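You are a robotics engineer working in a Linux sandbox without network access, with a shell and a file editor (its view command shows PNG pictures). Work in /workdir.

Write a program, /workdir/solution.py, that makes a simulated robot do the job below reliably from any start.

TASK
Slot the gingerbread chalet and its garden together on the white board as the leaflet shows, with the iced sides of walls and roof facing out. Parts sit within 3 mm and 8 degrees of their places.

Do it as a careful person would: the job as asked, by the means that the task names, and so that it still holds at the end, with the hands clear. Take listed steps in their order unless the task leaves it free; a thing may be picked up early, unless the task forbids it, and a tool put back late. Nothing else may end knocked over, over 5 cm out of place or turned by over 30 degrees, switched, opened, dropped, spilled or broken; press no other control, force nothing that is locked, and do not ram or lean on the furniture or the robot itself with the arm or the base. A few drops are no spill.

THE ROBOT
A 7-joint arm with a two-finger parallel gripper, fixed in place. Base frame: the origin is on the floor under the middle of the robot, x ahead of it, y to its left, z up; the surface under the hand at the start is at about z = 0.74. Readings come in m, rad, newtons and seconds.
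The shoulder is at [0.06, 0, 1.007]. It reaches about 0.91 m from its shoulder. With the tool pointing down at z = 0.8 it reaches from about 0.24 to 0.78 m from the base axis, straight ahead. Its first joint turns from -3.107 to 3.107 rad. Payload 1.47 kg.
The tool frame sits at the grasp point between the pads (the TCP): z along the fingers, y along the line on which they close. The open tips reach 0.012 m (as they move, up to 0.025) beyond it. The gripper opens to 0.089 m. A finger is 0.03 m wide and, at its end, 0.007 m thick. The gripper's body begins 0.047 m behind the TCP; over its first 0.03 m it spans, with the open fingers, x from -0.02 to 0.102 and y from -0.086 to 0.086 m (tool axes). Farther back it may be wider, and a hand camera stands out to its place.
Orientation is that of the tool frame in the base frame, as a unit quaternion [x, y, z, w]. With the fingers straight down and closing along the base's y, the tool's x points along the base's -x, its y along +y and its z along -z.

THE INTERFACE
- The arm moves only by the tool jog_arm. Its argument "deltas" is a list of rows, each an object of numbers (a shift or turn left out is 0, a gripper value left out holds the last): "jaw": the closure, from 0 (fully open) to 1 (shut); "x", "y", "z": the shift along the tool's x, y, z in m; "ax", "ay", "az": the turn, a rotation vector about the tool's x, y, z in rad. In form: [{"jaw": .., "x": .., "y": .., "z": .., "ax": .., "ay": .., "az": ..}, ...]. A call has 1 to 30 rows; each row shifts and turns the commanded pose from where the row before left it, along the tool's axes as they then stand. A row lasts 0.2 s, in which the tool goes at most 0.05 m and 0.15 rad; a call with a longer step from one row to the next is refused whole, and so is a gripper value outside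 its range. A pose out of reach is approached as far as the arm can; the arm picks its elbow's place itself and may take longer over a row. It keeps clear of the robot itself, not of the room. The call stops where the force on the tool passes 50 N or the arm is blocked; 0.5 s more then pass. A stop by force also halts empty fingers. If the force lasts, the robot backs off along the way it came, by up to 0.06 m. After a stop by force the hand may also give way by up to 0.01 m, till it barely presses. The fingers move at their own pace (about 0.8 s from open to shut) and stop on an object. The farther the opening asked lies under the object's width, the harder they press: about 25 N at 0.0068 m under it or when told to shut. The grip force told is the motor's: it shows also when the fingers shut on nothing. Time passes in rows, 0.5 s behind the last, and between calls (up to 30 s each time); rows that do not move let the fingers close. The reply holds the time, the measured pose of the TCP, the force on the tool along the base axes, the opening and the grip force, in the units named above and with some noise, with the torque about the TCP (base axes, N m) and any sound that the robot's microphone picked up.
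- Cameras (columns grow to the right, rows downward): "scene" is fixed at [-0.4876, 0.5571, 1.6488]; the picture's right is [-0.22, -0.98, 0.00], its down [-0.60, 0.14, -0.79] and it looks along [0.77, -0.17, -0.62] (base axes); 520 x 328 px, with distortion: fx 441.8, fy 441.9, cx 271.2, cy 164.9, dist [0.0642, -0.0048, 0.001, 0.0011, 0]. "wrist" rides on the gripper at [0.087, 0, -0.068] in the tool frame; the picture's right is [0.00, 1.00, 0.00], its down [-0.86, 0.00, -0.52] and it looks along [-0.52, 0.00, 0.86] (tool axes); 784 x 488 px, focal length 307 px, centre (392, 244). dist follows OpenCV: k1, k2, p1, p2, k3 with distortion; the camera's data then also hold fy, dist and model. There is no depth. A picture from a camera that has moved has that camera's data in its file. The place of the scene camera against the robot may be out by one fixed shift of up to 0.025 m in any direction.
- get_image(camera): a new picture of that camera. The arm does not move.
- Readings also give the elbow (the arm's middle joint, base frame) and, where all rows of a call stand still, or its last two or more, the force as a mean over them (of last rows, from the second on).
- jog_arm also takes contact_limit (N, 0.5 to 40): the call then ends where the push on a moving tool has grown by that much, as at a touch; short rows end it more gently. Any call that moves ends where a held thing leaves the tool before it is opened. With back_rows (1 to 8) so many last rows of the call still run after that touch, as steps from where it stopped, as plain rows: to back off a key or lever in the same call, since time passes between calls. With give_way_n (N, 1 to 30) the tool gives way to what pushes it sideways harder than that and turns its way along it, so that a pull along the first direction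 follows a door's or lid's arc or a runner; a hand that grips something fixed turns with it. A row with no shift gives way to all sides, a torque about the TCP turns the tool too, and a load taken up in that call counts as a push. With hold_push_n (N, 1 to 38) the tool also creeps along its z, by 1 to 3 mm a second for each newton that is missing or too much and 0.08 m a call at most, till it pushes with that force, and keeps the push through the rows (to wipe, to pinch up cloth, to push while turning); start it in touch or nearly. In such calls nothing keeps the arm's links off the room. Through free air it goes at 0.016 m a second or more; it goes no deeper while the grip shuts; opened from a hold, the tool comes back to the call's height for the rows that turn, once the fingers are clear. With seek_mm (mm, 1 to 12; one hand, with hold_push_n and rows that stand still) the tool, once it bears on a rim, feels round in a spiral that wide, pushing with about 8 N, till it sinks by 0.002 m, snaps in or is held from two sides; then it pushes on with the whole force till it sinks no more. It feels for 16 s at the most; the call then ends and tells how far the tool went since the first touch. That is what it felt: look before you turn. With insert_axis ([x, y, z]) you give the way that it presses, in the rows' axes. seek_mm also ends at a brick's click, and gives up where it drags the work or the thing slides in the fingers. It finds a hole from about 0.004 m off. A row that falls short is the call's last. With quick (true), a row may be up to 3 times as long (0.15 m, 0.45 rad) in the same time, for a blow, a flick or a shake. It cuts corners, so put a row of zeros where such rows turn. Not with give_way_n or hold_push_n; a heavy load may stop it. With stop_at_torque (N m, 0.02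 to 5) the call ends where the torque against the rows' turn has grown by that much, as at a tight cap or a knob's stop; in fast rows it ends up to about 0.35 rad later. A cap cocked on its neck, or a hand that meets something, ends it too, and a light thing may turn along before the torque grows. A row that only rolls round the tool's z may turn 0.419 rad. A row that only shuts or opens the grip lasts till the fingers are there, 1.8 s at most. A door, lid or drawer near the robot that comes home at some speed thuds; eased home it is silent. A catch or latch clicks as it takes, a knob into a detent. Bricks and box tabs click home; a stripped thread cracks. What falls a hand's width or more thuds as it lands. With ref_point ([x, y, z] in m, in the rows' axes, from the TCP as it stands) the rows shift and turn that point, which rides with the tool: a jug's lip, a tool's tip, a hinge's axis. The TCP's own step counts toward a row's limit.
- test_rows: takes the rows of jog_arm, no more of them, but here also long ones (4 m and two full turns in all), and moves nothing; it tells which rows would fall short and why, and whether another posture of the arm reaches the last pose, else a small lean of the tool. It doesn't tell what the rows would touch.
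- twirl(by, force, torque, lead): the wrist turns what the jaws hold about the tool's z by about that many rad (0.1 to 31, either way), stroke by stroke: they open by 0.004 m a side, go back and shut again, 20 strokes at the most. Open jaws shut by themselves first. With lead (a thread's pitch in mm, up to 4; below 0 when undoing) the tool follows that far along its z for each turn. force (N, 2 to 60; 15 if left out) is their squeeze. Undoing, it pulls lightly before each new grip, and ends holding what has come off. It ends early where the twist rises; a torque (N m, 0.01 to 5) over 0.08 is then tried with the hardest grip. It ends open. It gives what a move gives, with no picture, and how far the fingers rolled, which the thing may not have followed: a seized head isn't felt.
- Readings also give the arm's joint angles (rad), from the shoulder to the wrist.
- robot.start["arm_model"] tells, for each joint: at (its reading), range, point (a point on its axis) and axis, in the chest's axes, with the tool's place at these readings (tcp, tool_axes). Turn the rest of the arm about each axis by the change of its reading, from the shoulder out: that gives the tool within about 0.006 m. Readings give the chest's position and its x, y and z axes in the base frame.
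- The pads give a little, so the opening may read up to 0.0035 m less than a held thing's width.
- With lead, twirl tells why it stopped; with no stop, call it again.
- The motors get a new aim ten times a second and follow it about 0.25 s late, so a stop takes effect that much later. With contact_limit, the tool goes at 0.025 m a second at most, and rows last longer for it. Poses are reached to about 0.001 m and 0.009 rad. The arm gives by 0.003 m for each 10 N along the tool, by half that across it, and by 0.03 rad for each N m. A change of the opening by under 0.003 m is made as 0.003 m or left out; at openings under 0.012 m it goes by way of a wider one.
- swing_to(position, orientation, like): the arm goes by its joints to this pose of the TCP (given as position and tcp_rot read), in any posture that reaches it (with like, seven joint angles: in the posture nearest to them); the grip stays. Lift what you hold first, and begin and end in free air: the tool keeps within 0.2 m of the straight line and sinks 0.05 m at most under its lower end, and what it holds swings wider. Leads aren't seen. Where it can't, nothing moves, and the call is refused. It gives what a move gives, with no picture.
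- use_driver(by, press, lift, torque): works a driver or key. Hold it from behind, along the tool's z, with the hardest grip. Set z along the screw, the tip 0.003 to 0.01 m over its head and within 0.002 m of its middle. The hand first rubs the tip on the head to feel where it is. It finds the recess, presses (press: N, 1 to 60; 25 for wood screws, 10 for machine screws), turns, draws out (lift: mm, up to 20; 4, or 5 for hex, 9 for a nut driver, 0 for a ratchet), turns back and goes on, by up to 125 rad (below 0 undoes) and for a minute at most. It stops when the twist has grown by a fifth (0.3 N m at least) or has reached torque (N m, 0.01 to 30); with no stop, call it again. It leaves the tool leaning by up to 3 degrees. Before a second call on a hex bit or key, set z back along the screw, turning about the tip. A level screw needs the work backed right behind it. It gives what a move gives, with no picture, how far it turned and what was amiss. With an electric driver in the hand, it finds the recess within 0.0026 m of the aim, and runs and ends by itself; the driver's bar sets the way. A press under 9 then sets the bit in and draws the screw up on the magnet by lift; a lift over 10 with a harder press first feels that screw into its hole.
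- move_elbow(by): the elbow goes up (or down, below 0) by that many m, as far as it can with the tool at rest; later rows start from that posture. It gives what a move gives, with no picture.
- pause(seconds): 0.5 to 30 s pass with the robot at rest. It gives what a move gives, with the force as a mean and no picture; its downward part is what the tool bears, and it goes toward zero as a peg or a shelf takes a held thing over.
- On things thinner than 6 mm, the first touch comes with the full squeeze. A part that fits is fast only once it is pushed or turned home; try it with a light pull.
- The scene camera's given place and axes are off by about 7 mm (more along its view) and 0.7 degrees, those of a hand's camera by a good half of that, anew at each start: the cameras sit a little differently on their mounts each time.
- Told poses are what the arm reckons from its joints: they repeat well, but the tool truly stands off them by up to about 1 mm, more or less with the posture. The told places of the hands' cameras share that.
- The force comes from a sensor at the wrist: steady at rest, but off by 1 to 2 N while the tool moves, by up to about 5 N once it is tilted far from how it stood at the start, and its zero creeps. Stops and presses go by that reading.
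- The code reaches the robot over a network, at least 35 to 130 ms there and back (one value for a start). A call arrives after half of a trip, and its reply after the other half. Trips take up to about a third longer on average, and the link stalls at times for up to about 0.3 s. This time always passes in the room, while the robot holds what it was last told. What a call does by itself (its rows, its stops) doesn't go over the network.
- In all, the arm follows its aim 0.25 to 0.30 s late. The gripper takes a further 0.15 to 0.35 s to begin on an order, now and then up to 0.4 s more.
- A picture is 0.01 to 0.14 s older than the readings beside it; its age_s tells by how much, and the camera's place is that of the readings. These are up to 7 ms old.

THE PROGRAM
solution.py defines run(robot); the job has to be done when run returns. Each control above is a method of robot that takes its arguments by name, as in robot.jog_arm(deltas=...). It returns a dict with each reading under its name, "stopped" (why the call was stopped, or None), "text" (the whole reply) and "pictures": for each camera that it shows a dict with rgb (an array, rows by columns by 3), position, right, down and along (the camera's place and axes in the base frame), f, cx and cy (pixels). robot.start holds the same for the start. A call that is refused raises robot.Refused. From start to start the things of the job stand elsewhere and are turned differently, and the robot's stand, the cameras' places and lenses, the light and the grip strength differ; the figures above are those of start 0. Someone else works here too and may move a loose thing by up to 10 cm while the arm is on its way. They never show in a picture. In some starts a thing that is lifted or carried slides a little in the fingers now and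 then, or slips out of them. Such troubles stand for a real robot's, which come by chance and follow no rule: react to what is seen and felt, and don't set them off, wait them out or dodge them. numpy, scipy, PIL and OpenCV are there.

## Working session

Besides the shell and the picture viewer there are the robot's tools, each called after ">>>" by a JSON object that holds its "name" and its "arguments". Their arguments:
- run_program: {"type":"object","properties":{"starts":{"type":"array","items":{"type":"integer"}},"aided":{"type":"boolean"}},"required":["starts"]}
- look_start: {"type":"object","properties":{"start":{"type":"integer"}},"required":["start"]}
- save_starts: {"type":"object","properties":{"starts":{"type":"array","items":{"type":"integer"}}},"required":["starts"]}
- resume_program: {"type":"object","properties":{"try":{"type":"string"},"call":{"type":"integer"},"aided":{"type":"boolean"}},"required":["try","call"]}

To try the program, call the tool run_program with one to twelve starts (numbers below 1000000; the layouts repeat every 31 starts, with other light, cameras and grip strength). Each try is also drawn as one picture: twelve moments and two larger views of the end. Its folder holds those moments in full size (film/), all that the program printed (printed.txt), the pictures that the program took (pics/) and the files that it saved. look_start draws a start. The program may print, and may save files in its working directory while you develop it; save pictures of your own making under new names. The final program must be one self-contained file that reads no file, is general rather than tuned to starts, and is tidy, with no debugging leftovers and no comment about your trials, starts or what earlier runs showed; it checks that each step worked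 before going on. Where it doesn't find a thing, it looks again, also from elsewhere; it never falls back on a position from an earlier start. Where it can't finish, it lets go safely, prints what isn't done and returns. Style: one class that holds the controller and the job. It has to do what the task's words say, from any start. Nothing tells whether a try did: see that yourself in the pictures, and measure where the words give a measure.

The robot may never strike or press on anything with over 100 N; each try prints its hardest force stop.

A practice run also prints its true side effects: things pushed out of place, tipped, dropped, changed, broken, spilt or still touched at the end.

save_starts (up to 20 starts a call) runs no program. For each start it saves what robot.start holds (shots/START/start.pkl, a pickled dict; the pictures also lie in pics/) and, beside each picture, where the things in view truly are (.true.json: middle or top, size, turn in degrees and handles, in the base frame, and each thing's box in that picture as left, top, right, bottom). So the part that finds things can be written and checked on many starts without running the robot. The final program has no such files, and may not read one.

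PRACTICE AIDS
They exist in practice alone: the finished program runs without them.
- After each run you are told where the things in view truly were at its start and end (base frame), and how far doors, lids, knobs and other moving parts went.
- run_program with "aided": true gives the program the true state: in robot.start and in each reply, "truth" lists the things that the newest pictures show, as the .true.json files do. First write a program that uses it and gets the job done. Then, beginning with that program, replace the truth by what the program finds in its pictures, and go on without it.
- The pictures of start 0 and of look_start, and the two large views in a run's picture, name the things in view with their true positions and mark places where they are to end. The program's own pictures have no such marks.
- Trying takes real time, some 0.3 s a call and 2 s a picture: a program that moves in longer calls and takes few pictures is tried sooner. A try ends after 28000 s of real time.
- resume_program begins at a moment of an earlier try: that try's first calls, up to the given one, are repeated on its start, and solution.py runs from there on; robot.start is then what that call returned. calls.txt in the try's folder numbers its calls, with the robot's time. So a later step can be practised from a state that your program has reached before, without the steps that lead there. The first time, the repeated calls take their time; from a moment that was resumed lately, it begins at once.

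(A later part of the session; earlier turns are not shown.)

```bash
cd /workdir && cat src/00_geom.py src/05_vision.py
```

```text
"""Builds the gingerbread chalet and its garden on the white board.

Every part is known by its shape.  The wrist camera is calibrated on the board; parts are found by
colour and measured by fitting their edges.  Before each insertion the held part and the house are
measured in one picture.  Lengths are in metres, except in the drawings of the parts (millimetres).
"""
import itertools
from types import SimpleNamespace as Record

import cv2
import numpy as np
from scipy.optimize import least_squares
from scipy.spatial.transform import Rotation

MM = 1e-3
PI = np.pi
UP = np.array([0.0, 0.0, 1.0])
FULL = 0.089


def rot(*vector):
    return cv2.Rodrigues(np.ravel(vector).astype(float))[0]


def rotvec(R):
    return Rotation.from_matrix(R[:3, :3]).as_rotvec()


def pose(p=(0, 0, 0), R=None):
    M = np.eye(4)
    M[:3, 3] = p
    if R is not None:
        M[:3, :3] = R
    return M


def twist(x):
    return pose(x[:3], rot(x[3:]))


def untwist(M):
    return np.r_[M[:3, 3], rotvec(M)]


def inv(M):
    return pose(-M[:3, :3].T @ M[:3, 3], M[:3, :3].T)


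def apply(M, points):
    return np.asarray(points) @ M[:3, :3].T + M[:3, 3]


def shifted(M, shift):
    return pose(M[:3, 3] + shift, M[:3, :3])


def norm(v):
    return np.linalg.norm(v, axis=-1)


def unit(v):
    return v / np.maximum(norm(v), 1e-12)[..., None]


def wrap(angle):
    return (angle + PI) % (2 * PI) - PI


def level(v):
    return v * [1.0, 1.0, 0.0]


def without(things, left_out):
    return [t for t in things if not any(t is other for other in left_out)]


def downward(heading):
    """Tool axes with the fingers down and the camera looking toward the heading."""
    return rot(0, 0, heading) @ np.diag([-1.0, 1.0, -1.0])


def rect(cx, cy, w, h):
    return [(cx - w / 2, cy - h / 2), (cx + w / 2, cy - h / 2), (cx + w / 2, cy + h / 2), (cx - w / 2, cy + h / 2)]


def octagon(cx, cy, across):
    r = across / 2 / np.cos(PI / 8)
    return [(cx + r * np.cos(a), cy + r * np.sin(a)) for a in (np.arange(8) + 0.5) * PI / 4]


def mirrored(half):
    """A counter-clockwise outline from its right half, given from the bottom up."""
    return list(half) + [(-x, y) for x, y in reversed(half)]


def inside(points, a, b):
    """Even-odd test of 2-D points against the closed rings made of the segments a-b."""
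    x, y = points[:, :1], points[:, 1:2]
    straddle = (a[:, 1] > y) != (b[:, 1] > y)
    rise = np.where(b[:, 1] == a[:, 1], 1.0, b[:, 1] - a[:, 1])
    return (straddle & (x < a[:, 0] + (y - a[:, 1]) * (b[:, 0] - a[:, 0]) / rise)).sum(1) % 2 == 1


def prism(outline, lo, hi, colour, holes=(), upright=False):
    """An outline in x-y drawn out along z, or an upright one in x-z drawn out along y."""
    rings = [np.array(outline) * MM] + [np.array(h)[::-1] * MM for h in holes]
    return Record(a=np.vstack(rings), b=np.vstack([np.roll(r, -1, 0) for r in rings]),
                  before=np.vstack([np.roll(r, 1, 0) for r in rings]), lo=lo * MM, hi=hi * MM, colour=colour,
                  axes=rot(PI / 2, 0, 0) if upright else np.eye(3))


def blocked(solid, eye, points):
    """Which of the points the prism hides from the eye."""
    e, p = eye @ solid.axes, points @ solid.axes
    d = e - p
    lo = np.r_[solid.a.min(0), solid.lo]
    hi = np.r_[solid.a.max(0), solid.hi]
    d = np.where(np.abs(d) < 1e-9, 1e-9, d)
    t0, t1 = (lo - p) / d, (hi - p) / d
    enter, leave = np.maximum(np.minimum(t0, t1).max(1), 0), np.minimum(np.maximum(t0, t1).min(1), 1)
    hit = enter < leave
    k = np.flatnonzero(hit)
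    if len(k):
        s = p[k, :2] + (enter[k, None] + 1e-6) * d[k, :2]
        r = (leave[k] - enter[k])[:, None] * d[k, :2]
        side, q = solid.b - solid.a, solid.a[None] - s[:, None]
        den = r[:, None, 0] * side[:, 1] - r[:, None, 1] * side[:, 0]
        den = np.where(np.abs(den) < 1e-15, 1e-15, den)
        t = (q[..., 0] * side[:, 1] - q[..., 1] * side[:, 0]) / den
        u = (q[..., 0] * r[:, None, 1] - q[..., 1] * r[:, None, 0]) / den
        hit[k] = ((t > 0) & (t < 1) & (u >= 0) & (u <= 1)).any(1) | inside(s, solid.a, solid.b)
    return hit


def prism_edges(solid, step):
    """Rows of point, direction and the normals of the two faces that meet there."""
    rows = []

    def line(p, q, n1, n2):
        length = norm(q - p)
        count = int(round(length / step + 0.1))
        for t in (np.arange(count) + 0.5) / max(count, 1):
            rows.append([p + t * (q - p), (q - p) / length, n1, n2])

    for o, a, b in zip(solid.before, solid.a, solid.b):
        out, last = (np.r_[unit(np.array([v[1], -v[0]])), 0] for v in (b - a, a - o))
        line(np.r_[a, solid.hi], np.r_[b, solid.hi], UP, out)
        line(np.r_[b, solid.lo], np.r_[a, solid.lo], -UP, out)
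        if out @ last < 0.95:
            line(np.r_[a, solid.lo], np.r_[a, solid.hi], last, out)
    return np.array(rows) @ solid.axes.T


def prism_faces(solid, step):
    """Rows of point and normal, spread over the faces."""
    lo, hi = solid.a.min(0), solid.a.max(0)
    spread = [l + (h - l) * (np.arange(n) + 0.5) / n for l, h in zip(np.r_[lo, solid.lo], np.r_[hi, solid.hi])
              for n in [max(1, int(round((h - l) / step)))]]
    grid = np.array(list(itertools.product(*spread[:2])))
    rows = [[np.r_[g, w], n] for g in grid[inside(grid, solid.a, solid.b)]
            for w, n in ((solid.hi, UP), (solid.lo, -UP))]
    for a, b in zip(solid.a, solid.b):
        count = int(round(norm(b - a) / step))
        out = np.r_[unit(np.array([b[1] - a[1], a[0] - b[0]])), 0]
        rows += [[np.r_[a + (i + 0.5) / count * (b - a), w], out] for i in range(count) for w in spread[2]]
    return np.array(rows) @ solid.axes.T


def turned_skin(profile, sides=20):
    """Edge rows and face rows of the facets that a profile of (radius, height) sweeps about z."""
    r, z = (np.array(profile) * MM).T
    a = np.arange(sides) * 2 * PI / sides
    grid = np.stack([np.outer(r, np.cos(a)), np.outer(r, np.sin(a)), np.outer(z, np.ones(sides))], -1)
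    round_step, up_step = np.roll(grid, -1, 1) - grid, grid[1:] - grid[:-1]
    normal = unit(np.cross(round_step[1:] + round_step[:-1], up_step))
    ribs = [grid[:-1] + up_step / 2, unit(up_step), np.roll(normal, 1, 1), normal]
    hoops = [(grid + round_step / 2)[1:-1], unit(round_step[1:-1]), normal[:-1], normal[1:]]
    faces = [grid[:-1] + up_step / 2 + (round_step[1:] + round_step[:-1]) / 4, normal]
    return (np.vstack([np.stack(rows, 2).reshape(-1, 4, 3) for rows in (ribs, hoops)]),
            np.stack(faces, 2).reshape(-1, 2, 3))


def shape(solids, step=2.0, turned=()):
    """A part made of prisms; for a turned part they only cast its shadow and profiles give its look."""
    skins = ([(*turned_skin(profile), colour) for profile, colour in turned]
             or [(prism_edges(s, step * MM), prism_faces(s, 2 * step * MM), s.colour) for s in solids])
    edges, faces = (np.vstack([skin[k] for skin in skins]) for k in (0, 1))
    edge_colours, face_colours = (np.concatenate([[skin[2]] * len(skin[k]) for skin in skins]) for k in (0, 1))
    points = np.vstack([edges[:, 0], faces[:, 0]])
    outward = unit(edges[:, 2] + edges[:, 3])
    outer = (points @ outward.T).max(0) - (edges[:, 0] * outward).sum(1) < 2.5 * MM
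    return Record(solids=solids, outer=outer, edges=edges, faces=faces, edge_colours=edge_colours,
                  face_colours=face_colours, points=points, middle=(points.min(0) + points.max(0)) / 2,
                  radius=norm(np.ptp(points, axis=0)) / 2)


def rounded(width, depth, radius):
    arc = np.linspace(0, PI / 2, 5)
    return [(sx * (width / 2 - radius) + radius * np.cos(a + k * PI / 2),
             sy * (depth / 2 - radius) + radius * np.sin(a + k * PI / 2))
            for k, (sx, sy) in enumerate(((1, 1), (-1, 1), (-1, -1), (1, -1))) for a in arc]


GINGER, WHITE, GREEN, RED, WOOD = range(5)
PITCH = np.radians(28.0)
PEGS = [np.array([53.0, 59.7]), np.array([24.7, 74.8])]
HOUSE_Y, WALL_X, GABLE_Y, RIDGE_Z = 25.0, 46.0, 42.0, 83.0


def roof_peg(foot):
    down, out = np.array([np.cos(PITCH), -np.sin(PITCH)]), np.array([np.sin(PITCH), np.cos(PITCH)])
    return [tuple(foot + u * down + v * out) for u, v in ((6, 0), (6, 8), (5, 9), (-5, 9), (-6, 8), (-6, 0))]


FIR_SIDE = [(25, 0), (25, 4), (15, 23), (19.5, 23), (10.7, 43), (14.5, 43), (8.2, 64)]
STEM = [(0, -9), (3, -9), (4.1, -7.9), (4.1, -4), (4.1, 0), (7.5, 0), (7.3, 5), (6.6, 10), (5.9, 16.3)]
CAP = [(5.9, 16.3)] + [(12.8 * np.cos(a) ** 0.8, 16.3 + 13.3 * np.sin(a)) for a in np.linspace(0, 1.57, 9)]
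SHAPES = dict(
    board=shape([prism(mirrored([(118, -100), (126.5, -96.5), (130, -88), (130, 88), (126.5, 96.5), (118, 100)]),
                       -16, 0, WHITE,
                       holes=[rect(s * WALL_X, HOUSE_Y, 8.5, 50.5) for s in (-1, 1)]
                       + [rect(s * 97, -62, 16.5, 6.5) for s in (-1, 1)] + [octagon(36, -72, 8.5)])], step=3.5),
    wall=shape([prism(mirrored([(24, -9), (25, -8), (25, 0), (56, 0), (56, 52), (48, 52), (46.4, 49.5), (46.4, 26),
                                (37.6, 26), (37.6, 49.5), (36, 52)]), -4, 4, GINGER, upright=True)]),
    gable=shape([prism(mirrored([(40, 0), (41.6, 2.5), (41.6, 26), (50.4, 26), (50.4, 2.5), (52, 0), (60, 0), (60, 56)]
                                + roof_peg(PEGS[0]) + roof_peg(PEGS[1])
                                + [(9.3, RIDGE_Z), (4, RIDGE_Z), (4, 91), (3, 92)]), -4, 4, GINGER, upright=True)]),
    plank=shape([prism(rect(0, 0, 130, 30.7), 0, 8, GINGER, holes=[rect(s * GABLE_Y, 0, 9.3, 12.5) for s in (-1, 1)])]),
    beam=shape([prism(rect(0, 0, 130, 18), 0, 13, WHITE,
                      holes=[rect(s * GABLE_Y, 0, 9.3, 8.5) for s in (-1, 1)] + [rect(0, 0, 8.5, 8.5)])]),
    red_fir=shape([prism(mirrored([(7, -9), (8, -8), (8, 0)] + FIR_SIDE + [(5, 64), (3.4, 61.5), (3.4, 32)]),
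                         -3, 3, GREEN, upright=True)], step=1.5),
    white_fir=shape([prism([(3.4, 32), (3.4, 2.5), (5, 0)] + mirrored(FIR_SIDE) + [(-5, 0), (-3.4, 2.5), (-3.4, 32)],
                           -3, 3, GREEN, upright=True)], step=1.5),
    chimney=shape([prism(rect(0, 0, 17.7, 17.7), 0, 24.7, GINGER), prism(rect(0, 0, 20.5, 20.5), 24.7, 28.1, WHITE),
                   prism(rect(0, 0, 7.7, 7.7), -9, 0, GINGER)], step=1.2),
    toadstool=shape([prism(octagon(0, 0, 6.6), -8, 0, WHITE), prism(octagon(0, 0, 11), 0.5, 17, WHITE),
                     prism(octagon(0, 0, 22), 16.8, 21, RED), prism(octagon(0, 0, 15), 21, 26, RED)],
                    turned=[(STEM, WHITE), (CAP, RED)]),
    wall_rack=shape([prism(rounded(140, 180, 6), -22, 0, WOOD,
                           holes=[rect(0, y, w, 8.5) for y, w in ((-67.5, 50.5), (-22.5, 50.5), (22.5, 120.5),
                                                                  (67.5, 120.5))])], step=3.5),
    fir_rack=shape([prism(rounded(400, 50, 6), -22, 0, WOOD,
                          holes=[rect(x, 0, w, 6.5) for x, w in ((-145, 16.5), (-75, 50.5), (-5, 16.5), (65, 50.5))]
                          + [rect(125, 0, 8.5, 8.5), octagon(170, 0, 8.5)])], step=3.5))
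RACKS = dict(wall_rack=[("wall", 0, -67.5, 0), ("wall", 0, -22.5, 0), ("gable", 0, 22.5, -10), ("gable", 0, 67.5, -10)],
             fir_rack=[("red_fir", -145, 0, 0), ("white_fir", -75, 0, -10), ("red_fir", -5, 0, 0),
                       ("white_fir", 65, 0, -10)])


def tip_length(opening):
    """How far the fingertips reach beyond the TCP."""
    return np.interp(opening, [0, 0.008, 0.018, 0.031, 0.045, 0.06, 0.075, FULL],
                     [0.0248, 0.0254, 0.0256, 0.0252, 0.0238, 0.0214, 0.0177, 0.0127])


def hand_boxes(opening):
    """Low and high corners of the boxes that hold the fingers, the gripper and its camera, in tool axes."""
    gap, tip = opening / 2 / MM, tip_length(opening) / MM
    finger = [(15.5, gap, gap + 7.5, tip - 20, tip), (16, gap, gap + 13, tip - 39, tip - 20),
              (16, gap, gap + 22, tip - 50, tip - 39), (18, gap, gap + 34, -47, tip - 50)]
    boxes = [[(-w, min(s * a, s * b), top), (w, max(s * a, s * b), end)]
             for w, a, b, top, end in finger for s in (-1, 1)]
    wide = max(50, gap + 42)
    return np.array(boxes + [[(-22, -wide, -77), (102, wide, -47)], [(-45, -62, -250), (115, 62, -77)]]) * MM


def hand_corners(M, opening):
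    return apply(M, [corner for box in hand_boxes(opening) for corner in itertools.product(*box.T)])


def clearance(M, opening, points):
    """The least distance from the hand to the points; all but the fingertips count as a little bigger."""
    q = apply(inv(M), points)
    q = q[(np.abs(q[:, 1]) < 0.11) & (np.abs(q[:, 0] - 0.035) < 0.11) & (q[:, 2] < 0.036)]
    gaps = [norm(np.maximum(np.maximum(low - p, p - high), 0)).min(initial=0.01)
            for low, high in hand_boxes(opening) for p in [q[q[:, 2] < high[2] + 0.01]]]
    return min(gaps - np.array([0, 0, 0, 0, 1, 1, 2, 2, 5, 5]) * MM)


def make_view(picture, camera, hand=None, opening=FULL):
    """A picture with its camera's pose; what the fingers hide is marked as unseen."""
    rgb, f, centre = picture["rgb"], picture["f"], np.array([picture["cx"], picture["cy"]])
    if picture.get("dist") is not None:
        lens = np.array([[f, 0, centre[0]], [0, picture.get("fy", f), centre[1]], [0, 0, 1]])
        rgb = cv2.undistort(rgb, lens, np.array(picture["dist"], float))
    view = Record(rgb=rgb, camera=camera, f=f, centre=centre, looks=None,
                  smooth=cv2.GaussianBlur(rgb.astype(np.float32), (0, 0), 0.6))
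    hidden = np.zeros(rgb.shape[:2], np.uint8)
    for box in hand_boxes(opening)[:8] if hand is not None else ():
        corners = project(view, apply(hand, list(itertools.product(*box.T))))[0]
        cv2.fillConvexPoly(hidden, cv2.convexHull(np.round(corners).astype(np.int32)), 1)
    hidden[[0, -1]] = hidden[:, [0, -1]] = 1
    view.seen = cv2.dilate(hidden, np.ones((5, 5), np.uint8)) == 0
    return view


def project(view, points):
    q = apply(inv(view.camera), points)
    depth = np.maximum(q[..., 2], 1e-3)
    return view.f * q[..., :2] / depth[..., None] + view.centre, depth


def pixels(image, uv, *channel):
    """The nearest pixels; places off the picture give its rim."""
    column, row = (np.clip(uv[..., k] + 0.5, 0, image.shape[1 - k] - 1).astype(np.int32) for k in (0, 1))
    return image[(row, column, *channel)]


def in_sight(view, points, things):
    """Which of the points the view shows, with these things in the way."""
    eye = view.camera[:3, 3]
    free = pixels(view.seen, project(view, points)[0])
    rays = unit(points - eye)
    for thing in things:
        back = inv(thing.pose)
        near = free & (norm(np.cross(rays, apply(thing.pose, thing.shape.middle) - eye)) < thing.shape.radius + MM)
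        for solid in thing.shape.solids if near.any() else ():
            free[near] &= ~blocked(solid, apply(back, eye), apply(back, points[near]))
    return free


def visible_edges(view, things, others=()):
    """Samples of the edges that the view shows: point, direction, and the outward normal if on an outline."""
    eye = view.camera[:3, 3]
    e = np.vstack([t.shape.edges @ t.pose[:3, :3].T + np.outer([1, 0, 0, 0], t.pose[:3, 3]) for t in things])
    sight = unit(eye - e[:, 0])
    front = (sight[:, None] * e[:, 2:]).sum(2) > 0
    outline, normal, corner = front[:, 0] != front[:, 1], np.cross(sight, e[:, 1]), e[:, 2] + e[:, 3]
    keep = (outline | (front.all(1) & ((e[:, 2] * e[:, 3]).sum(1) < 0.6))) & (norm(normal) > 0.25)
    keep[keep] = in_sight(view, (e[:, 0] + 0.1 * MM * corner)[keep], list(things) + list(others))
    outward = unit(normal) * (np.sign((normal * corner).sum(1)) * outline)[:, None]
    return e[keep, 0], e[keep, 1], outward[keep]


def edge_matches(view, points, directions, width):
    """The strongest colour steps across each edge, within a width in metres or a few pixels."""
    uv, depth = project(view, points)
    along = unit(project(view, points + 0.1 * MM * directions)[0] - uv)
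    across = along[:, ::-1] * [-1, 1]
    reach = float(np.clip(width * view.f / np.median(depth), 2.0, 30.0))
    steps = np.arange(-np.ceil(reach) - 1, np.ceil(reach) + 1.1, 0.5)
    line = uv[:, None] + steps[:, None] * across[:, None]
    profile = sum(cv2.remap(view.smooth, (line + s * along[:, None]).astype(np.float32), None, cv2.INTER_CUBIC)
                  for s in (-1.0, 0.0, 1.0)) / 3
    change = profile[:, 2:] - profile[:, :-2]
    grey = change.mean(2)
    slope = np.sqrt(grey ** 2 + 2 * ((change - grey[..., None]) ** 2).sum(2))
    a, b, c = slope[:, :-2], slope[:, 1:-1], slope[:, 2:]
    strength = b / (profile[:, 2:-2].mean(2) + 40) * (b > a) * (b >= c) * pixels(view.seen, line[:, 2:-2])
    offset = steps[2:-2] + 0.25 * (a - c) / np.minimum(a - 2 * b + c, -1e-6)
    best = np.argsort(-strength, 1)[:, :4]
    strength, offset = np.take_along_axis(strength, best, 1), np.take_along_axis(offset, best, 1)
    return Record(across=across, reach=reach, weight=np.clip((strength - 0.025) / 0.1, 0, 1),
                  found=(uv * across).sum(1)[:, None] + np.clip(offset, -99, 99))


def moved(things, change):
    return [thing_of(t.kind, change @ t.pose) for t in things]


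def fit_edges(things, frame, views, spread, widths, others=()):
    """Moves the things together with a frame until their edges lie on those in the views.

    The spread says how far each of the frame's six coordinates is expected to be off.  Outlines may look
    a little swollen or shrunk, which must not be taken for nearness."""
    now, swell, stiffness = frame, 0.0, np.diag(np.r_[spread, 0.3 * MM] ** -2.0)
    information, hits = stiffness, []
    for width in widths:
        sets = []
        for view in views:
            points, directions, outward = visible_edges(view, moved(things, now @ inv(frame)), others)
            if len(points) >= 8:
                sorts = np.c_[norm(outward) > 0, np.abs(directions @ now[:3, 1]) > 0.7]
                match = edge_matches(view, points + swell * outward, directions, width)
                sets.append((view, apply(inv(now), points), outward @ now[:3, :3], sorts, match))
        for narrowing in (0.6, 0.5, 0.4, 0.3, 0.25, 0.25):
            information, pull, hits = stiffness.copy(), -stiffness @ np.r_[untwist(inv(frame) @ now), swell], []
            for view, local, side, sorts, match in sets:
                uv, depth = project(view, apply(now, local + swell * side))
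                miss = match.found - (uv * match.across).sum(1)[:, None]
                sigma = max(narrowing * match.reach, 0.55)
                weight = match.weight * np.exp(-0.5 * (miss / sigma) ** 2)
                hits.append(np.c_[weight.max(1) > 0.1, sorts])
                weight /= (weight.sum(1, keepdims=True) + 0.25) * sigma ** 2 * 4
                slope = np.c_[view.f * match.across, -((uv - view.centre) * match.across).sum(1)] / depth[:, None]
                slope = slope @ view.camera[:3, :3].T @ now[:3, :3]
                slope = np.c_[slope, np.cross(local, slope), (slope * side).sum(1)]
                information += slope.T @ (slope * weight.sum(1)[:, None])
                pull += slope.T @ (weight * miss).sum(1)
            step = np.linalg.solve(information, pull)
            now, swell = now @ twist(step[:6]), swell + step[6]
    hit, outline, crosswise = np.vstack(hits + [np.zeros((0, 3), bool)]).T
    return Record(frame=now, change=now @ inv(frame), covariance=np.linalg.inv(information)[:6, :6],
                  swell=swell,  #DEV
                  count=int(outline.sum()), support=hit[outline].sum() / (outline.sum() + 3),
                  crosswise=hit[crosswise].sum() / (crosswise.sum() + 1))


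def hand_eye(sightings, board):
    """The camera's error on its mount and the board's pose, from (told camera, fit of the board) pairs."""
    wobble = np.diag(np.square([0.5 * MM] * 3 + [0.002] * 3))
    weights = [np.linalg.cholesky(np.linalg.inv(fit.covariance + wobble)).T for _, fit in sightings]

    def misfit(x):
        rows = [w @ untwist(inv(told @ twist(x[:6]) @ fit.seen) @ board @ twist(x[6:]))
                for w, (told, fit) in zip(weights, sightings)]
        return np.r_[np.concatenate(rows), x[:3] / 0.01, x[3:6] / 0.02, x[9:11] / 0.001]

    x = least_squares(misfit, np.zeros(12), loss="soft_l1", f_scale=2.0, x_scale=MM).x
    return twist(x[:6]), board @ twist(x[6:]), np.abs(misfit(x)[:-8]).reshape(-1, 6).max(1)


def chroma(rgb):
    tone = np.log(rgb + 5.0)
    return tone[..., :2] - tone[..., 1:]


def white_of(view):
    """The tint of the brightest things in a view that holds the board."""
    blue = view.smooth[..., 2]
    return np.median(chroma(view.smooth[blue >= np.percentile(blue, 92)]), 0)


def read_colours(view, white):
    """Notes how much each pixel looks like each of the materials."""
    def ramp(x, low, high):
        return np.clip((x - low) / (high - low), 0, 1)

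    rgb = cv2.GaussianBlur(view.smooth, (0, 0), 0.7)
    a, b = np.moveaxis(chroma(rgb) - white, 2, 0)
    view.looks = np.dstack([ramp(a + b, 0.8, 1.1) * ramp(b, 0.22, 0.42),
                            ramp(a + b, 0.3, 0.14) * ramp(rgb.mean(2), 45, 80),
                            ramp(b - a, 0.45, 0.85),
                            ramp(a - b, 0.35, 0.65) * ramp(rgb[..., 0], 35, 65),
                            ramp(a + b, 0.42, 0.55) * ramp(a + b, 1.05, 0.85)]).astype(np.float32)
    view.looks[~view.seen] = -1
    return view


def discounting(view, things):
    """The view with no say on a colour wherever one of the things accounts for that colour."""
    looks = view.looks.copy()
    for thing in things:
        uv, depth = project(view, apply(thing.pose, thing.shape.edges[:, 0]))
        if depth.min() > 0.02:
            covered = cv2.fillConvexPoly(np.zeros(looks.shape[:2], np.uint8), cv2.convexHull(uv.astype(np.int32)), 1)
            covered = cv2.dilate(covered, np.ones((4, 4), np.uint8)) > 0
            for colour in set(thing.shape.face_colours):
                looks[covered, colour] = -1
    return Record(**dict(vars(view), looks=looks))


def probes(things, count, margin):
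    """Points that should show a material's colour, and points just off the edges that should not."""
    inner, outer = [], []
    for t in things:
        R, f, e = t.pose[:3, :3].T, t.shape.faces, t.shape.edges[t.shape.outer]
        inner.append(np.c_[apply(t.pose, f[:, 0]), f[:, 1] @ R, f[:, 1] @ R, t.shape.face_colours])
        halo = e[:, 0] + margin * unit(e[:, 2] + e[:, 3])
        outer.append(np.c_[apply(t.pose, halo), e[:, 2] @ R, e[:, 3] @ R, t.shape.edge_colours[t.shape.outer]])
    inner, outer = np.vstack(inner), np.vstack(outer)
    inner = inner[inner[:, 5] > -0.5]
    return [rows[(np.arange(min(count, len(rows))) * 0.6180339887 % 1 * len(rows)).astype(int)]
            for rows in (inner, outer)]


def colour_score(samples, frames, views, hiding=None):
    """How well the colours in the views agree with the probes, for each of many frames."""
    totals = np.zeros((2, 2, len(frames)))
    for view in views:
        relative = (inv(view.camera) @ frames).astype(np.float32)
        eyes = -np.einsum("kij,ki->kj", relative[:, :3, :3], relative[:, :3, 3])
        for total, rows, is_halo in zip(totals, samples, (False, True)):
            q = relative[:, :3, :3] @ rows[:, :3].T.astype(np.float32) + relative[:, :3, 3:]
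            uv = np.moveaxis(view.f * q[:, :2] / np.maximum(q[:, 2:], 1e-3), 1, 2) + view.centre
            front = [eyes @ n.T > (rows[:, :3] * n).sum(1) for n in (rows[:, 3:6], rows[:, 6:9])]
            colours = rows[:, 9].astype(int)
            value = pixels(view.looks, uv, colours)
            used = (front[0] != front[1] if is_halo else front[0]) & (value >= 0)
            if hiding is not None:
                used[0] &= in_sight(view, apply(frames[0], rows[:, :3] + 0.2 * MM * rows[:, 3:6]), hiding[is_halo])
            weight = used * np.array([1, 0.5, 1, 1, 0.2])[colours]
            total += (weight * value).sum(1), weight.sum(1)
    (shown, inner), (spilt, outer) = totals
    doubt = 0.08 * len(samples[0])
    return shown / (inner + doubt) - (spilt + 0.25 * doubt) / (outer + 0.5 * doubt)


def level_frames(places, yaws):
    frames = np.tile(np.eye(4), (len(places), len(yaws), 1, 1))
    frames[..., :3, :3] = Rotation.from_rotvec(np.outer(yaws, UP)).as_matrix()
    frames[..., :3, 3] = places[:, None]
    return frames.reshape(-1, 4, 4)


def grid_around(centre, radius, step):
    span = np.arange(-radius, radius + step / 2, step)
    return centre + np.stack(np.meshgrid(span, span, [0.0]), -1)[:, :, 0]


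def seeds(thing, views, centre, radius, step):
    """Places over which the views show a patch of the thing's colours that is not much wider than the thing."""
    places = grid_around(centre, radius, step)
    points = apply(thing.pose, thing.shape.points)
    lift = UP * (points[:, 2].max() - min(np.ptp(points[:, 2]) / 2, 8 * MM))
    wide = int((np.sort(np.ptp(points, axis=0))[1] * 1.4 + 12 * MM) / step) | 1
    colours = [RED] if RED in thing.shape.face_colours else list(set(thing.shape.face_colours))
    votes, count = 0.0, 0.5
    for view in views:
        value = pixels(view.looks, project(view, places + lift)[0])[..., colours]
        patch = cv2.morphologyEx(np.maximum(value, 0), cv2.MORPH_TOPHAT, np.ones((wide, wide), np.uint8))
        votes = votes + cv2.blur(np.atleast_3d(patch).max(2), (3, 3))
        count = count + (value >= 0).all(2)
    share = (votes / count * (norm((places - SHOULDER)[..., :2]) < 0.95) * (norm(places - centre) < radius)).ravel()
    return places.reshape(-1, 3)[np.argsort(-share)[:min(2000, int((share > 0.2).sum()))]]


def colour_search(things, views, centre, radius, step, turns, keep):
    """Likely level frames for things that are given in such a frame, the best first."""
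    anchor = apply(things[0].pose, things[0].shape.middle)
    if len(things) > 1 and radius < 0.2:
        anchor, places = things[-1].pose[:3, 3], grid_around(centre, radius, step).reshape(-1, 3)
        places = places[norm(places - centre) < radius]
    else:
        places = seeds(things[0], views, centre, radius, step)
    if not len(places):
        return []
    centring = pose(anchor * [-1, -1, 0])
    samples = probes(moved(things, centring), 70, 1.3 * step)
    turn_step = min(1.3 * step / norm(samples[1][:, :2]).max(), PI / 8)
    frames = level_frames(places, np.arange(0, 2 * PI / turns, turn_step))
    score = np.concatenate([colour_score(samples, frames[k:k + 3000], views) for k in range(0, len(frames), 3000)])
    nudges = level_frames(grid_around(np.zeros(3), step, step / 2).reshape(-1, 3), np.linspace(-1, 1, 5) * turn_step)
    samples, found = probes(moved(things, centring), 200, step), []
    while len(found) < keep and score.max() > 0.12:
        best = frames[score.argmax()]
        near = best @ nudges
        found.append(near[colour_score(samples, near, views).argmax()] @ centring)
        angle = np.arctan2(frames[:, 1, 0], frames[:, 0, 0]) - np.arctan2(best[1, 0], best[0, 0])
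        score[(norm(frames[:, :2, 3] - best[:2, 3]) < max(3 * step, 0.35 * things[0].shape.radius))
              & (np.abs(wrap(angle * turns)) < turns * 0.5)] = 0
    return found


def merit(things, views, others, fit):
    """Edges and colours taken together: about 0.5 or more for a thing that is really there."""
    hiding = [list(things) + list(others), list(others)]
    margin = 3.5 * np.median([project(v, things[0].pose[:3, 3])[1] / v.f for v in views])
    return fit.support * colour_score(probes(things, 250, max(margin, 3 * MM)), np.eye(4)[None], views, hiding)[0]


def thing_of(kind, M, base=None, seat=None):
    """A thing at a pose; base is the rack or board that it is slotted into, at its seat."""
    return Record(kind=kind, shape=SHAPES[kind], pose=M, base=base, seat=seat)


def resting(kind, R=np.eye(3)):
    """The part turned like that, with its middle over the origin and its lowest point at height zero."""
    shift = -R @ SHAPES[kind].middle
    shift[2] = -(SHAPES[kind].points @ R[2]).min()
    return thing_of(kind, pose(shift, R))


def detect(layout, views, centre, radius, others, keep, loose_height=1.5 * MM):
    """Where the things of the layout, which keep together, may stand: (merit, frame), the best first."""
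    step = np.clip(layout[0].shape.radius / 9, 4 * MM, 12 * MM)
    turns = 2 if layout[0].kind in ("plank", "beam", "board") and len(layout) == 1 else 1
    if layout[0].kind in ("chimney", "toadstool") and layout[0].pose[2, 2] > 0.99:
        turns = 4 if layout[0].kind == "chimney" else 16
    views, found = [discounting(view, others) for view in views], []
    for frame in colour_search(layout, views, centre, radius, step, turns, keep):
        things = moved(layout, frame)
        fit = fit_edges(things, frame, views, [step, step, loose_height, 0.004, 0.004, 0.1],
                        [step, step / 2, 1.5 * MM], others)
        found.append((merit(moved(things, fit.change), views, others, fit), fit.frame))
    return sorted(found, key=lambda entry: -entry[0])
```

```bash
cd /workdir && cat src/07_kit.py src/10_motion.py
```

```text
def handling(carrier, width, pinch, height, depths, spins, entry, guided, slides=(0,), short=0.0):
    """How a part is gripped and fitted, from millimetres.

    The fingers close to pinch under its width, reach one of the depths below the given height and may
    slide along it.  It looks the same in so many spins.  It meets its carrier at entry above its seat,
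    stands by itself from guided above it on, and may be let go short of it if the fingers have no room."""
    return Record(carrier=carrier, width=width * MM, pinch=pinch * MM, point=UP * height * MM,
                  depths=np.array(depths) * MM, spins=spins, entry=entry * MM, guided=guided * MM,
                  slides=np.array(slides) * MM, short=short * MM)


HANDLING = dict(wall=handling("board", 8, 0.8, 52, (22, 13), 2, 9, 5.5),
                gable=handling("wall", 8, 0.8, 92, (33, 27), 2, 52, 20),
                plank=handling("gable", 30.7, 2.0, 8, (6.5, 5), 2, 9, 7.3, (0, -8, 8, -16, 16), 7),
                beam=handling("gable", 18, 1.9, 13, (6,), 2, 9, 6, (0, -8, 8, -16, 16), 3),
                chimney=handling("beam", 21, 1.6, 27, (14, 9), 4, 9, 5, (0, -8, 8)),
                red_fir=handling("board", 6, 1.3, 64, (35, 28), 2, 9, 5),
                white_fir=handling("red_fir", 6, 1.3, 64, (13,), 2, 64, 25, short=16),
                toadstool=handling("board", 26, 1.8, 21.5, (11,), 24, 9, 5, (0, -8, 8)))
SMALL = dict(chimney=np.radians(86), toadstool=np.radians(73))
ICED = ("wall", "gable")
KIT = ["wall_rack", "fir_rack", "plank", "plank", "plank", "plank", "beam", "chimney", "toadstool"]
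LEAST_MERIT = dict(board=0.3, wall_rack=0.33, fir_rack=0.33, plank=0.2, beam=0.4, chimney=0.3, toadstool=0.3)


def seat(x, y, z, yaw=0.0, slope=0.0):
    return pose(np.array([x, y, z]) * MM, rot(0, slope, 0) @ rot(0, 0, yaw))


STEPS = [("side walls", "wall", [seat(s * WALL_X, HOUSE_Y, 0, s * PI / 2) for s in (-1, 1)]),
         ("gables", "gable", [seat(0, HOUSE_Y - GABLE_Y, 0), seat(0, HOUSE_Y + GABLE_Y, 0, PI)]),
         *[(f"{row} roof planks", "plank", [seat(s * x, HOUSE_Y, z, PI / 2, s * PITCH) for s in (-1, 1)])
           for row, (x, z) in zip(("lower", "upper"), PEGS)],
         ("ridge beam", "beam", [seat(0, HOUSE_Y, RIDGE_Z, PI / 2)]),
         ("chimney", "chimney", [seat(0, HOUSE_Y, RIDGE_Z + 13)]),
         ("red-dotted fir halves", "red_fir", [seat(s * 97, -62, 0) for s in (-1, 1)]),
         ("white-dotted fir halves", "white_fir", [seat(s * 97, -62, 0, PI / 2) for s in (-1, 1)]),
         ("toadstool", "toadstool", [seat(36, -72, 0)])]
PARKING = [seat(0, y, 0) for y in (-67.5, 22.5, 67.5)]
NUDGES = np.array([(0, 0), (1, 0), (-1, 0), (0, 0.9), (0, -0.9), (2, 0), (-2, 0)]) * MM


def middle(thing):
    return apply(thing.pose, thing.shape.middle)


def cloud(things):
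    return np.vstack([apply(t.pose, t.shape.points) for t in things] + [np.zeros((0, 3))])


def lifted(M, height):
    """The pose moved along its own z."""
    return M @ pose(UP * height)


def spins(kind):
    count = HANDLING[kind].spins
    return [rot(0, 0, 2 * PI * k / count) for k in range(count)]


def new_group(kind):
    """A thing with all that it holds at the outset; the thing itself comes last."""
    root = thing_of(kind, np.eye(4))
    return [thing_of(part, seat(*at), root, seat(*at)) for part, *at in RACKS.get(kind, [])] + [root]


def layouts(group):
    """The ways in which a group may be met on the table, each a list of things in a level frame."""
    root = group[-1]
    turns = [np.eye(3)] + ([rot(0, SMALL[root.kind], 0)] if root.kind in SMALL else [])
    return [moved(group, resting(root.kind, R).pose @ inv(root.pose)) for R in turns]


def outline_gap(thing, points):
    """How near the points come to the thing, seen from above."""
    outline = cv2.convexHull(cloud([thing])[:, :2].astype(np.float32))
    near = points[norm(level(points - middle(thing))) < thing.shape.radius + 0.05][::3]
    return min((-cv2.pointPolygonTest(outline, (float(x), float(y)), True) for x, y, _ in near), default=0.05)


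def slot_darkness(board, view):
    """How much darker than their surroundings the board's slots look at this pose."""
    slots = np.array([(s * x, y + dy, -1) for s in (-1, 1) for x, y, reach in ((WALL_X, HOUSE_Y, 18), (97, -62, 0))
                      for dy in (-reach, 0, reach)]) * MM
    shade = [np.log(pixels(view.smooth, project(view, apply(board, slots + offset))[0], 1) + 5)
             for offset in ([0, 0, 0], [0.016, 0.008, 0])]
    return np.mean(shade[1] - shade[0])


def icing_on(thing, side, views, others):
    """On how many samples a wall's or gable's face is seen, and how far its palest spots outshine the rest."""
    x, z = np.meshgrid(np.arange(-30, 30.1, 1.5), np.arange(14, 46, 1.5))
    points = apply(thing.pose, np.c_[x.ravel(), np.full(x.size, side * 4.3), z.ravel()] * MM)
    best = (0, 0.0)
    for view in views:
        facing = side * unit(view.camera[:3, 3] - points) @ thing.pose[:3, 1] > 0.25
        shown = facing & in_sight(view, points, [thing] + others)
        if shown.sum() > best[0]:
            blue = pixels(view.smooth, project(view, points[shown])[0], 2) + 8
            best = (int(shown.sum()), np.percentile(blue, 93) / np.percentile(blue, 25))
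    return best


def iced_side(thing, views, others):
    """The side of the part's y on which its icing is, or 0 if the views don't tell."""
    faces = {side: icing_on(thing, side, views, others) for side in (-1, 1)}
    side = max(faces, key=faces.get)
    count, contrast = faces[side]
    return 0 if count < 700 else side if contrast > 1.8 else -side


def grips(part):
    """The tool poses in which the fingers could take the part where it is, each with a cost."""
    way = HANDLING[part.kind]
    point, tip = apply(part.pose, way.point), tip_length(way.width)
    for spin, pitch in itertools.product(spins(part.kind), np.radians(np.arange(-70, 71, 10))):
        R = part.pose[:3, :3] @ spin @ downward(0) @ rot(0, pitch, 0)
        if abs(R[2, 1]) > 0.2 or R[2, 2] > -0.45 or (abs(pitch) > 0.4 and part.kind not in SMALL):
            continue
        for (rank, depth), slide in itertools.product(enumerate(way.depths), way.slides):
            bite = (depth - slide * R[2, 0] - 15.5 * MM * abs(R[2, 0])) / -R[2, 2]
            if bite > 4 * MM or (bite > 0 and part.kind not in SMALL):
                cost = 3 * pitch ** 2 + 2 * abs(pitch) + 3 * (1 + R[2, 2]) + 10 * R[2, 1] ** 2 + 0.3 * rank + abs(slide) / 0.025
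                yield cost, pose(point + (bite - tip) * R[:, 2] - slide * R[:, 0], R)


def squared(grip, kind):
    """A part's pose in the hand once the pads have lined it up."""
    normal = max((grip[:3, :3] @ spin[:, 1] for spin in spins(kind)), key=lambda n: n[1])
    R = rot(np.cross(normal, [0, 1, 0])) @ grip[:3, :3]
    point = HANDLING[kind].point
    return pose(apply(grip, point) * [1, 0, 1] - R @ point, R)


SHOULDER = np.array([0.06, 0.0, 1.007])
TABLE_GUESS = 0.74
STRAIGHT = 0.645
ROOM = 4.5 * MM


def azimuth(p):
    return np.arctan2(p[1] - SHOULDER[1], p[0] - SHOULDER[0])


def radius_of(p):
    return norm(level(p - SHOULDER))


def polar(az, radius, z):
    return np.array([SHOULDER[0] + radius * np.cos(az), SHOULDER[1] + radius * np.sin(az), z])


def lean_and_heading(R):
    """Splits tool axes into a lean (rotation vector) and the heading of the upright tool."""
    axis = np.array([R[1, 2], -R[0, 2], 0.0])
    lean = unit(axis) * np.arctan2(norm(axis), -R[2, 2])
    x = rot(-lean) @ R[:3, 0]
    return lean, np.arctan2(-x[1], -x[0])


def winding(M):
    """The heading counted from the outward direction; the last joint is centred at pi."""
    return (lean_and_heading(M)[1] - azimuth(M[:3, 3])) % (2 * PI)


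def stretch(M):
    """Distance from the shoulder to the wrist at this tool pose; the arm is straight at 0.65."""
    flange = M[:3, 3] - 0.247 * M[:3, 2] - SHOULDER
    along = flange @ M[:3, 2]
    return np.hypot(along, norm(flange - along * M[:3, 2]) - 0.076)


def within_reach(M):
    """The pose, drawn toward the robot as far as the arm needs."""
    while stretch(M) > STRAIGHT - 5 * MM and radius_of(M[:3, 3]) > 0.3:
        M = shifted(M, -2 * MM * unit(level(M[:3, 3] - SHOULDER)))
    return M


def strain(M):
    """How awkward a tool pose is for the arm; infinite if it is out of reach."""
    if stretch(M) > STRAIGHT:
        return np.inf
    cramp = 0.22 - min(radius_of(p) for p in apply(M, [(0, 0, -0.25), (0.1, 0, -0.07)]))
    return sum(max(0.0, x) ** 2 for x in ((stretch(M) - 0.61) / 0.025, (abs(winding(M) - PI) - 2.0) / 0.55, cramp / 0.05))


def trespass(M, area):
    """A cost for a hand that sticks out of the area that is known to be clear."""
    corners = apply(M, list(itertools.product((-0.04, 0.11), (-0.06, 0.06), (-0.06,))))
    depth = max(-cv2.pointPolygonTest(area, (float(x), float(y)), True) for x, y, _ in corners)
    return (max(0.0, depth - 0.04) / 0.05) ** 2


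class Trouble(Exception):
    """A step did not work out."""


class Astray(Trouble):
    """A thing is not where it was."""

    def __init__(self, thing):
        super().__init__(f"the {thing.kind} is not where it was")
        self.thing = thing


class ChaletBuilder:
    def __init__(self, robot):
        self.robot = robot
        self.things, self.board, self.missing = [], None, []
        self.held = self.grip = self.taken = self.origin = None
        self.note(robot.start)
        self.aim = self.tool.copy()
        self.mount = inv(self.tool) @ self.told_camera(robot.start["pictures"]["wrist"])
        self.mount_error = np.eye(4)
        self.table = TABLE_GUESS
        self.white = None

    # ------------------------------------------------------------------ moving

    def note(self, reply):
        self.reply = reply
        self.note_tool(pose(reply["position"], Rotation.from_quat(reply["tcp_rot"]).as_matrix()))
        self.opening, self.squeeze = reply["opening"], reply["finger_force"]
        self.force = np.array(reply.get("mean force", reply["ft_force"]))
        self.joints = np.array(reply["joint angles"])

    def note_tool(self, M):
        self.tool = M
        if self.held is not None:
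            self.held.pose = M @ self.grip

    def rows(self, path, step, turn):
        """Rows that lead from the commanded pose through the poses of the path, and where each ends."""
        rows, ends, at = [], [], self.aim
        for goal in path:
            shift, spin = goal[:3, 3] - at[:3, 3], rotvec(inv(at) @ goal)
            count = max(1, int(np.ceil(max(norm(shift) / step, norm(spin) / turn) - 1e-6)))
            for _ in range(count):
                rows.append(dict(zip(("x", "y", "z", "ax", "ay", "az"),
                                     map(float, np.r_[shift @ at[:3, :3], spin] / count))))
                at = pose(at[:3, 3] + shift / count, at[:3, :3] @ rot(spin / count))
                ends.append(at)
        return rows, ends

    def move(self, *path, step=0.04, turn=0.14, limit=None, settle=0):
        """Follows the path; False if a touch, a lost part or the arm's reach ended it early."""
        rows, ends = self.rows(path, step, turn)
        rows, ends = rows + [{}] * settle, ends + ends[-1:] * settle
        options = {} if limit is None else dict(contact_limit=float(limit))
        for first in range(0, len(rows), 30):
            self.note(self.robot.jog_arm(deltas=rows[first:first + 30], **options))
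            self.aim = ends[first:first + 30][-1]
            if self.reply["stopped"] or "out of reach" in self.reply["text"]:
                self.log('EARLY', self.reply["stopped"], [l for l in self.reply["text"].split('\n') if 'reach' in l])  #DEV
                self.aim = self.tool.copy()
                return False
        return True

    def set_jaw(self, opening):
        self.note(self.robot.jog_arm(deltas=[dict(jaw=float(np.clip(1 - opening / FULL, 0, 1)))]))

    def rest(self):
        self.note(self.robot.pause(seconds=0.5))

    def trim(self, goal, tolerance=0.35 * MM, rounds=6):
        """Corrects the command until the measured pose is on the goal, across the tool above all."""
        for _ in range(rounds):
            error = untwist(inv(self.tool) @ goal)
            if norm(error[:2]) < tolerance and abs(error[2]) < 3 * tolerance and norm(error[3:]) < 0.007:
                return
            error[:3] *= 0.75 if norm(error[:3]) < 2 * MM else 1.0
            error[3:] *= np.abs(error[3:]) > 0.003
            if not self.move(self.aim @ twist(error), step=0.01):
                return

    def creep(self, goal, way, limit, yielding=True):
        """Goes along the way to the goal in short steps until the push passes the limit; returns what is left.

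        At a slanting touch it steps aside instead of going on."""
        self.rest()
        free, end, asides = self.force, goal[:3, 3].copy(), 0
        for _ in range(2 * int(norm(end - self.tool[:3, 3]) / MM) + 12):
            left, load = (end - self.tool[:3, 3]) @ way, self.force - free
            push, off = -load @ way, end - self.tool[:3, 3] - left * way
            side = load + push * way
            self.log('  creep', left * 1000, off * 1000, load, self.squeeze)  #DEV
            if left < 0.3 * MM:
                break
            if yielding and asides < 3 and norm(side) > max(0.45, 0.25 * push):
                step, asides = 0.45 * MM * unit(side), asides + 1
                end += step - off
            elif push > limit:
                break
            elif asides < 2 and norm(off) > 0.45 * MM and norm(load) < 0.5:
                step, asides = 0.7 * off, asides + 1
            else:
                step, asides = 0.9 * MM * way, 0
            if not self.move(shifted(self.aim, step)):
                break
        return (end - self.tool[:3, 3]) @ way

    def hang(self, M):
        """How far the hand and what it holds reach below the TCP at this pose."""
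        points = [hand_corners(M, self.opening)]
        if self.held is not None:
            points.append(apply(M @ self.grip, self.held.shape.points))
        return M[2, 3] - np.vstack(points)[:, 2].min()

    def safe_height(self, goal):
        """The height at which the hand can go from here to the goal over everything on the table."""
        top = cloud(without(self.things, [self.held]))[:, 2].max(initial=self.table + 0.105)
        return top + 0.025 + max(self.hang(self.aim), self.hang(goal))

    def route(self, goal, height):
        """Up and round the robot to above the goal; the last joint never passes its stop."""
        start = self.aim
        (lean0, _), (lean1, _) = lean_and_heading(start), lean_and_heading(goal)
        turn0, turn1 = winding(start), winding(goal)
        if abs(self.joints[6]) > PI / 2:
            turn0 = PI - self.joints[6] + wrap(turn0 - PI + self.joints[6])
        a, b = (np.array([azimuth(M[:3, 3]), radius_of(M[:3, 3]), max(M[2, 3], height), turn, *lean])
                for M, turn, lean in ((start, turn0, lean0), (goal, turn1, lean1)))
        d = b - a
        count = int(np.ceil(max(np.hypot(d[0] * max(a[1], b[1]), norm(d[1:3])) / 0.039,
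                                (abs(d[0] + d[3]) + norm(d[4:])) / 0.135, 1)))
        return [within_reach(pose(polar(*s[:3]), rot(s[4:]) @ downward(s[0] + s[3])))
                for s in a + np.linspace(0, 1, count + 1)[:, None] * d]

    def travel(self, goal):
        """Goes over everything to above the goal."""
        if not self.move(*self.route(goal, self.safe_height(goal)), settle=2):
            raise Trouble("the arm was stopped on its way")

    def descend(self, goal):
        """Goes to a pose that should be free, stopping at a touch."""
        if not self.move(goal, step=0.01, limit=4, settle=1):
            raise Trouble("something is in the way")

    def take_posture(self):
        """Brings the arm to its plain posture, elbow up, with the camera on the far side."""
        here = self.tool[:3, 3]
        self.move(within_reach(shifted(self.aim, UP * max(0.0, self.table + 0.33 - here[2]))))
        az = azimuth(here)
        goal = pose(polar(az, 0.42, self.table + 0.33), downward(az + PI))
        self.note(self.robot.swing_to(position=goal[:3, 3].tolist(),
                                      orientation=Rotation.from_matrix(goal[:3, :3]).as_quat().tolist(),
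                                      like=[float(az), 0.0, 0.0, 1.8, 0.0, 1.4, 0.0]))
        self.aim = goal

    def log(self, *a):  #DEV
        with open('log.txt', 'a') as f:  #DEV
            print(self.reply['t'], *[np.round(x, 2) if isinstance(x, (np.ndarray, float)) else x for x in a], file=f)  #DEV

    def versus(self, thing):  #DEV
        names = dict(wall='side wall', gable='gable', plank='plank', beam='beam', red_fir='red-dot', white_fir='white-dot', chimney='chimney', toadstool='toadstool', board='board')  #DEV
        true = [t for t in self.truth or [] if names.get(thing.kind, '?') in t['name']]  #DEV
        if not true: return '?'  #DEV
        t = min(true, key=lambda t: norm(middle(thing) - t['centre']))  #DEV
        return f"err {np.round((middle(thing) - t['centre']) * 1000, 1)} tilt {t['tilt']} yaw {t['yaw']}"  #DEV
```

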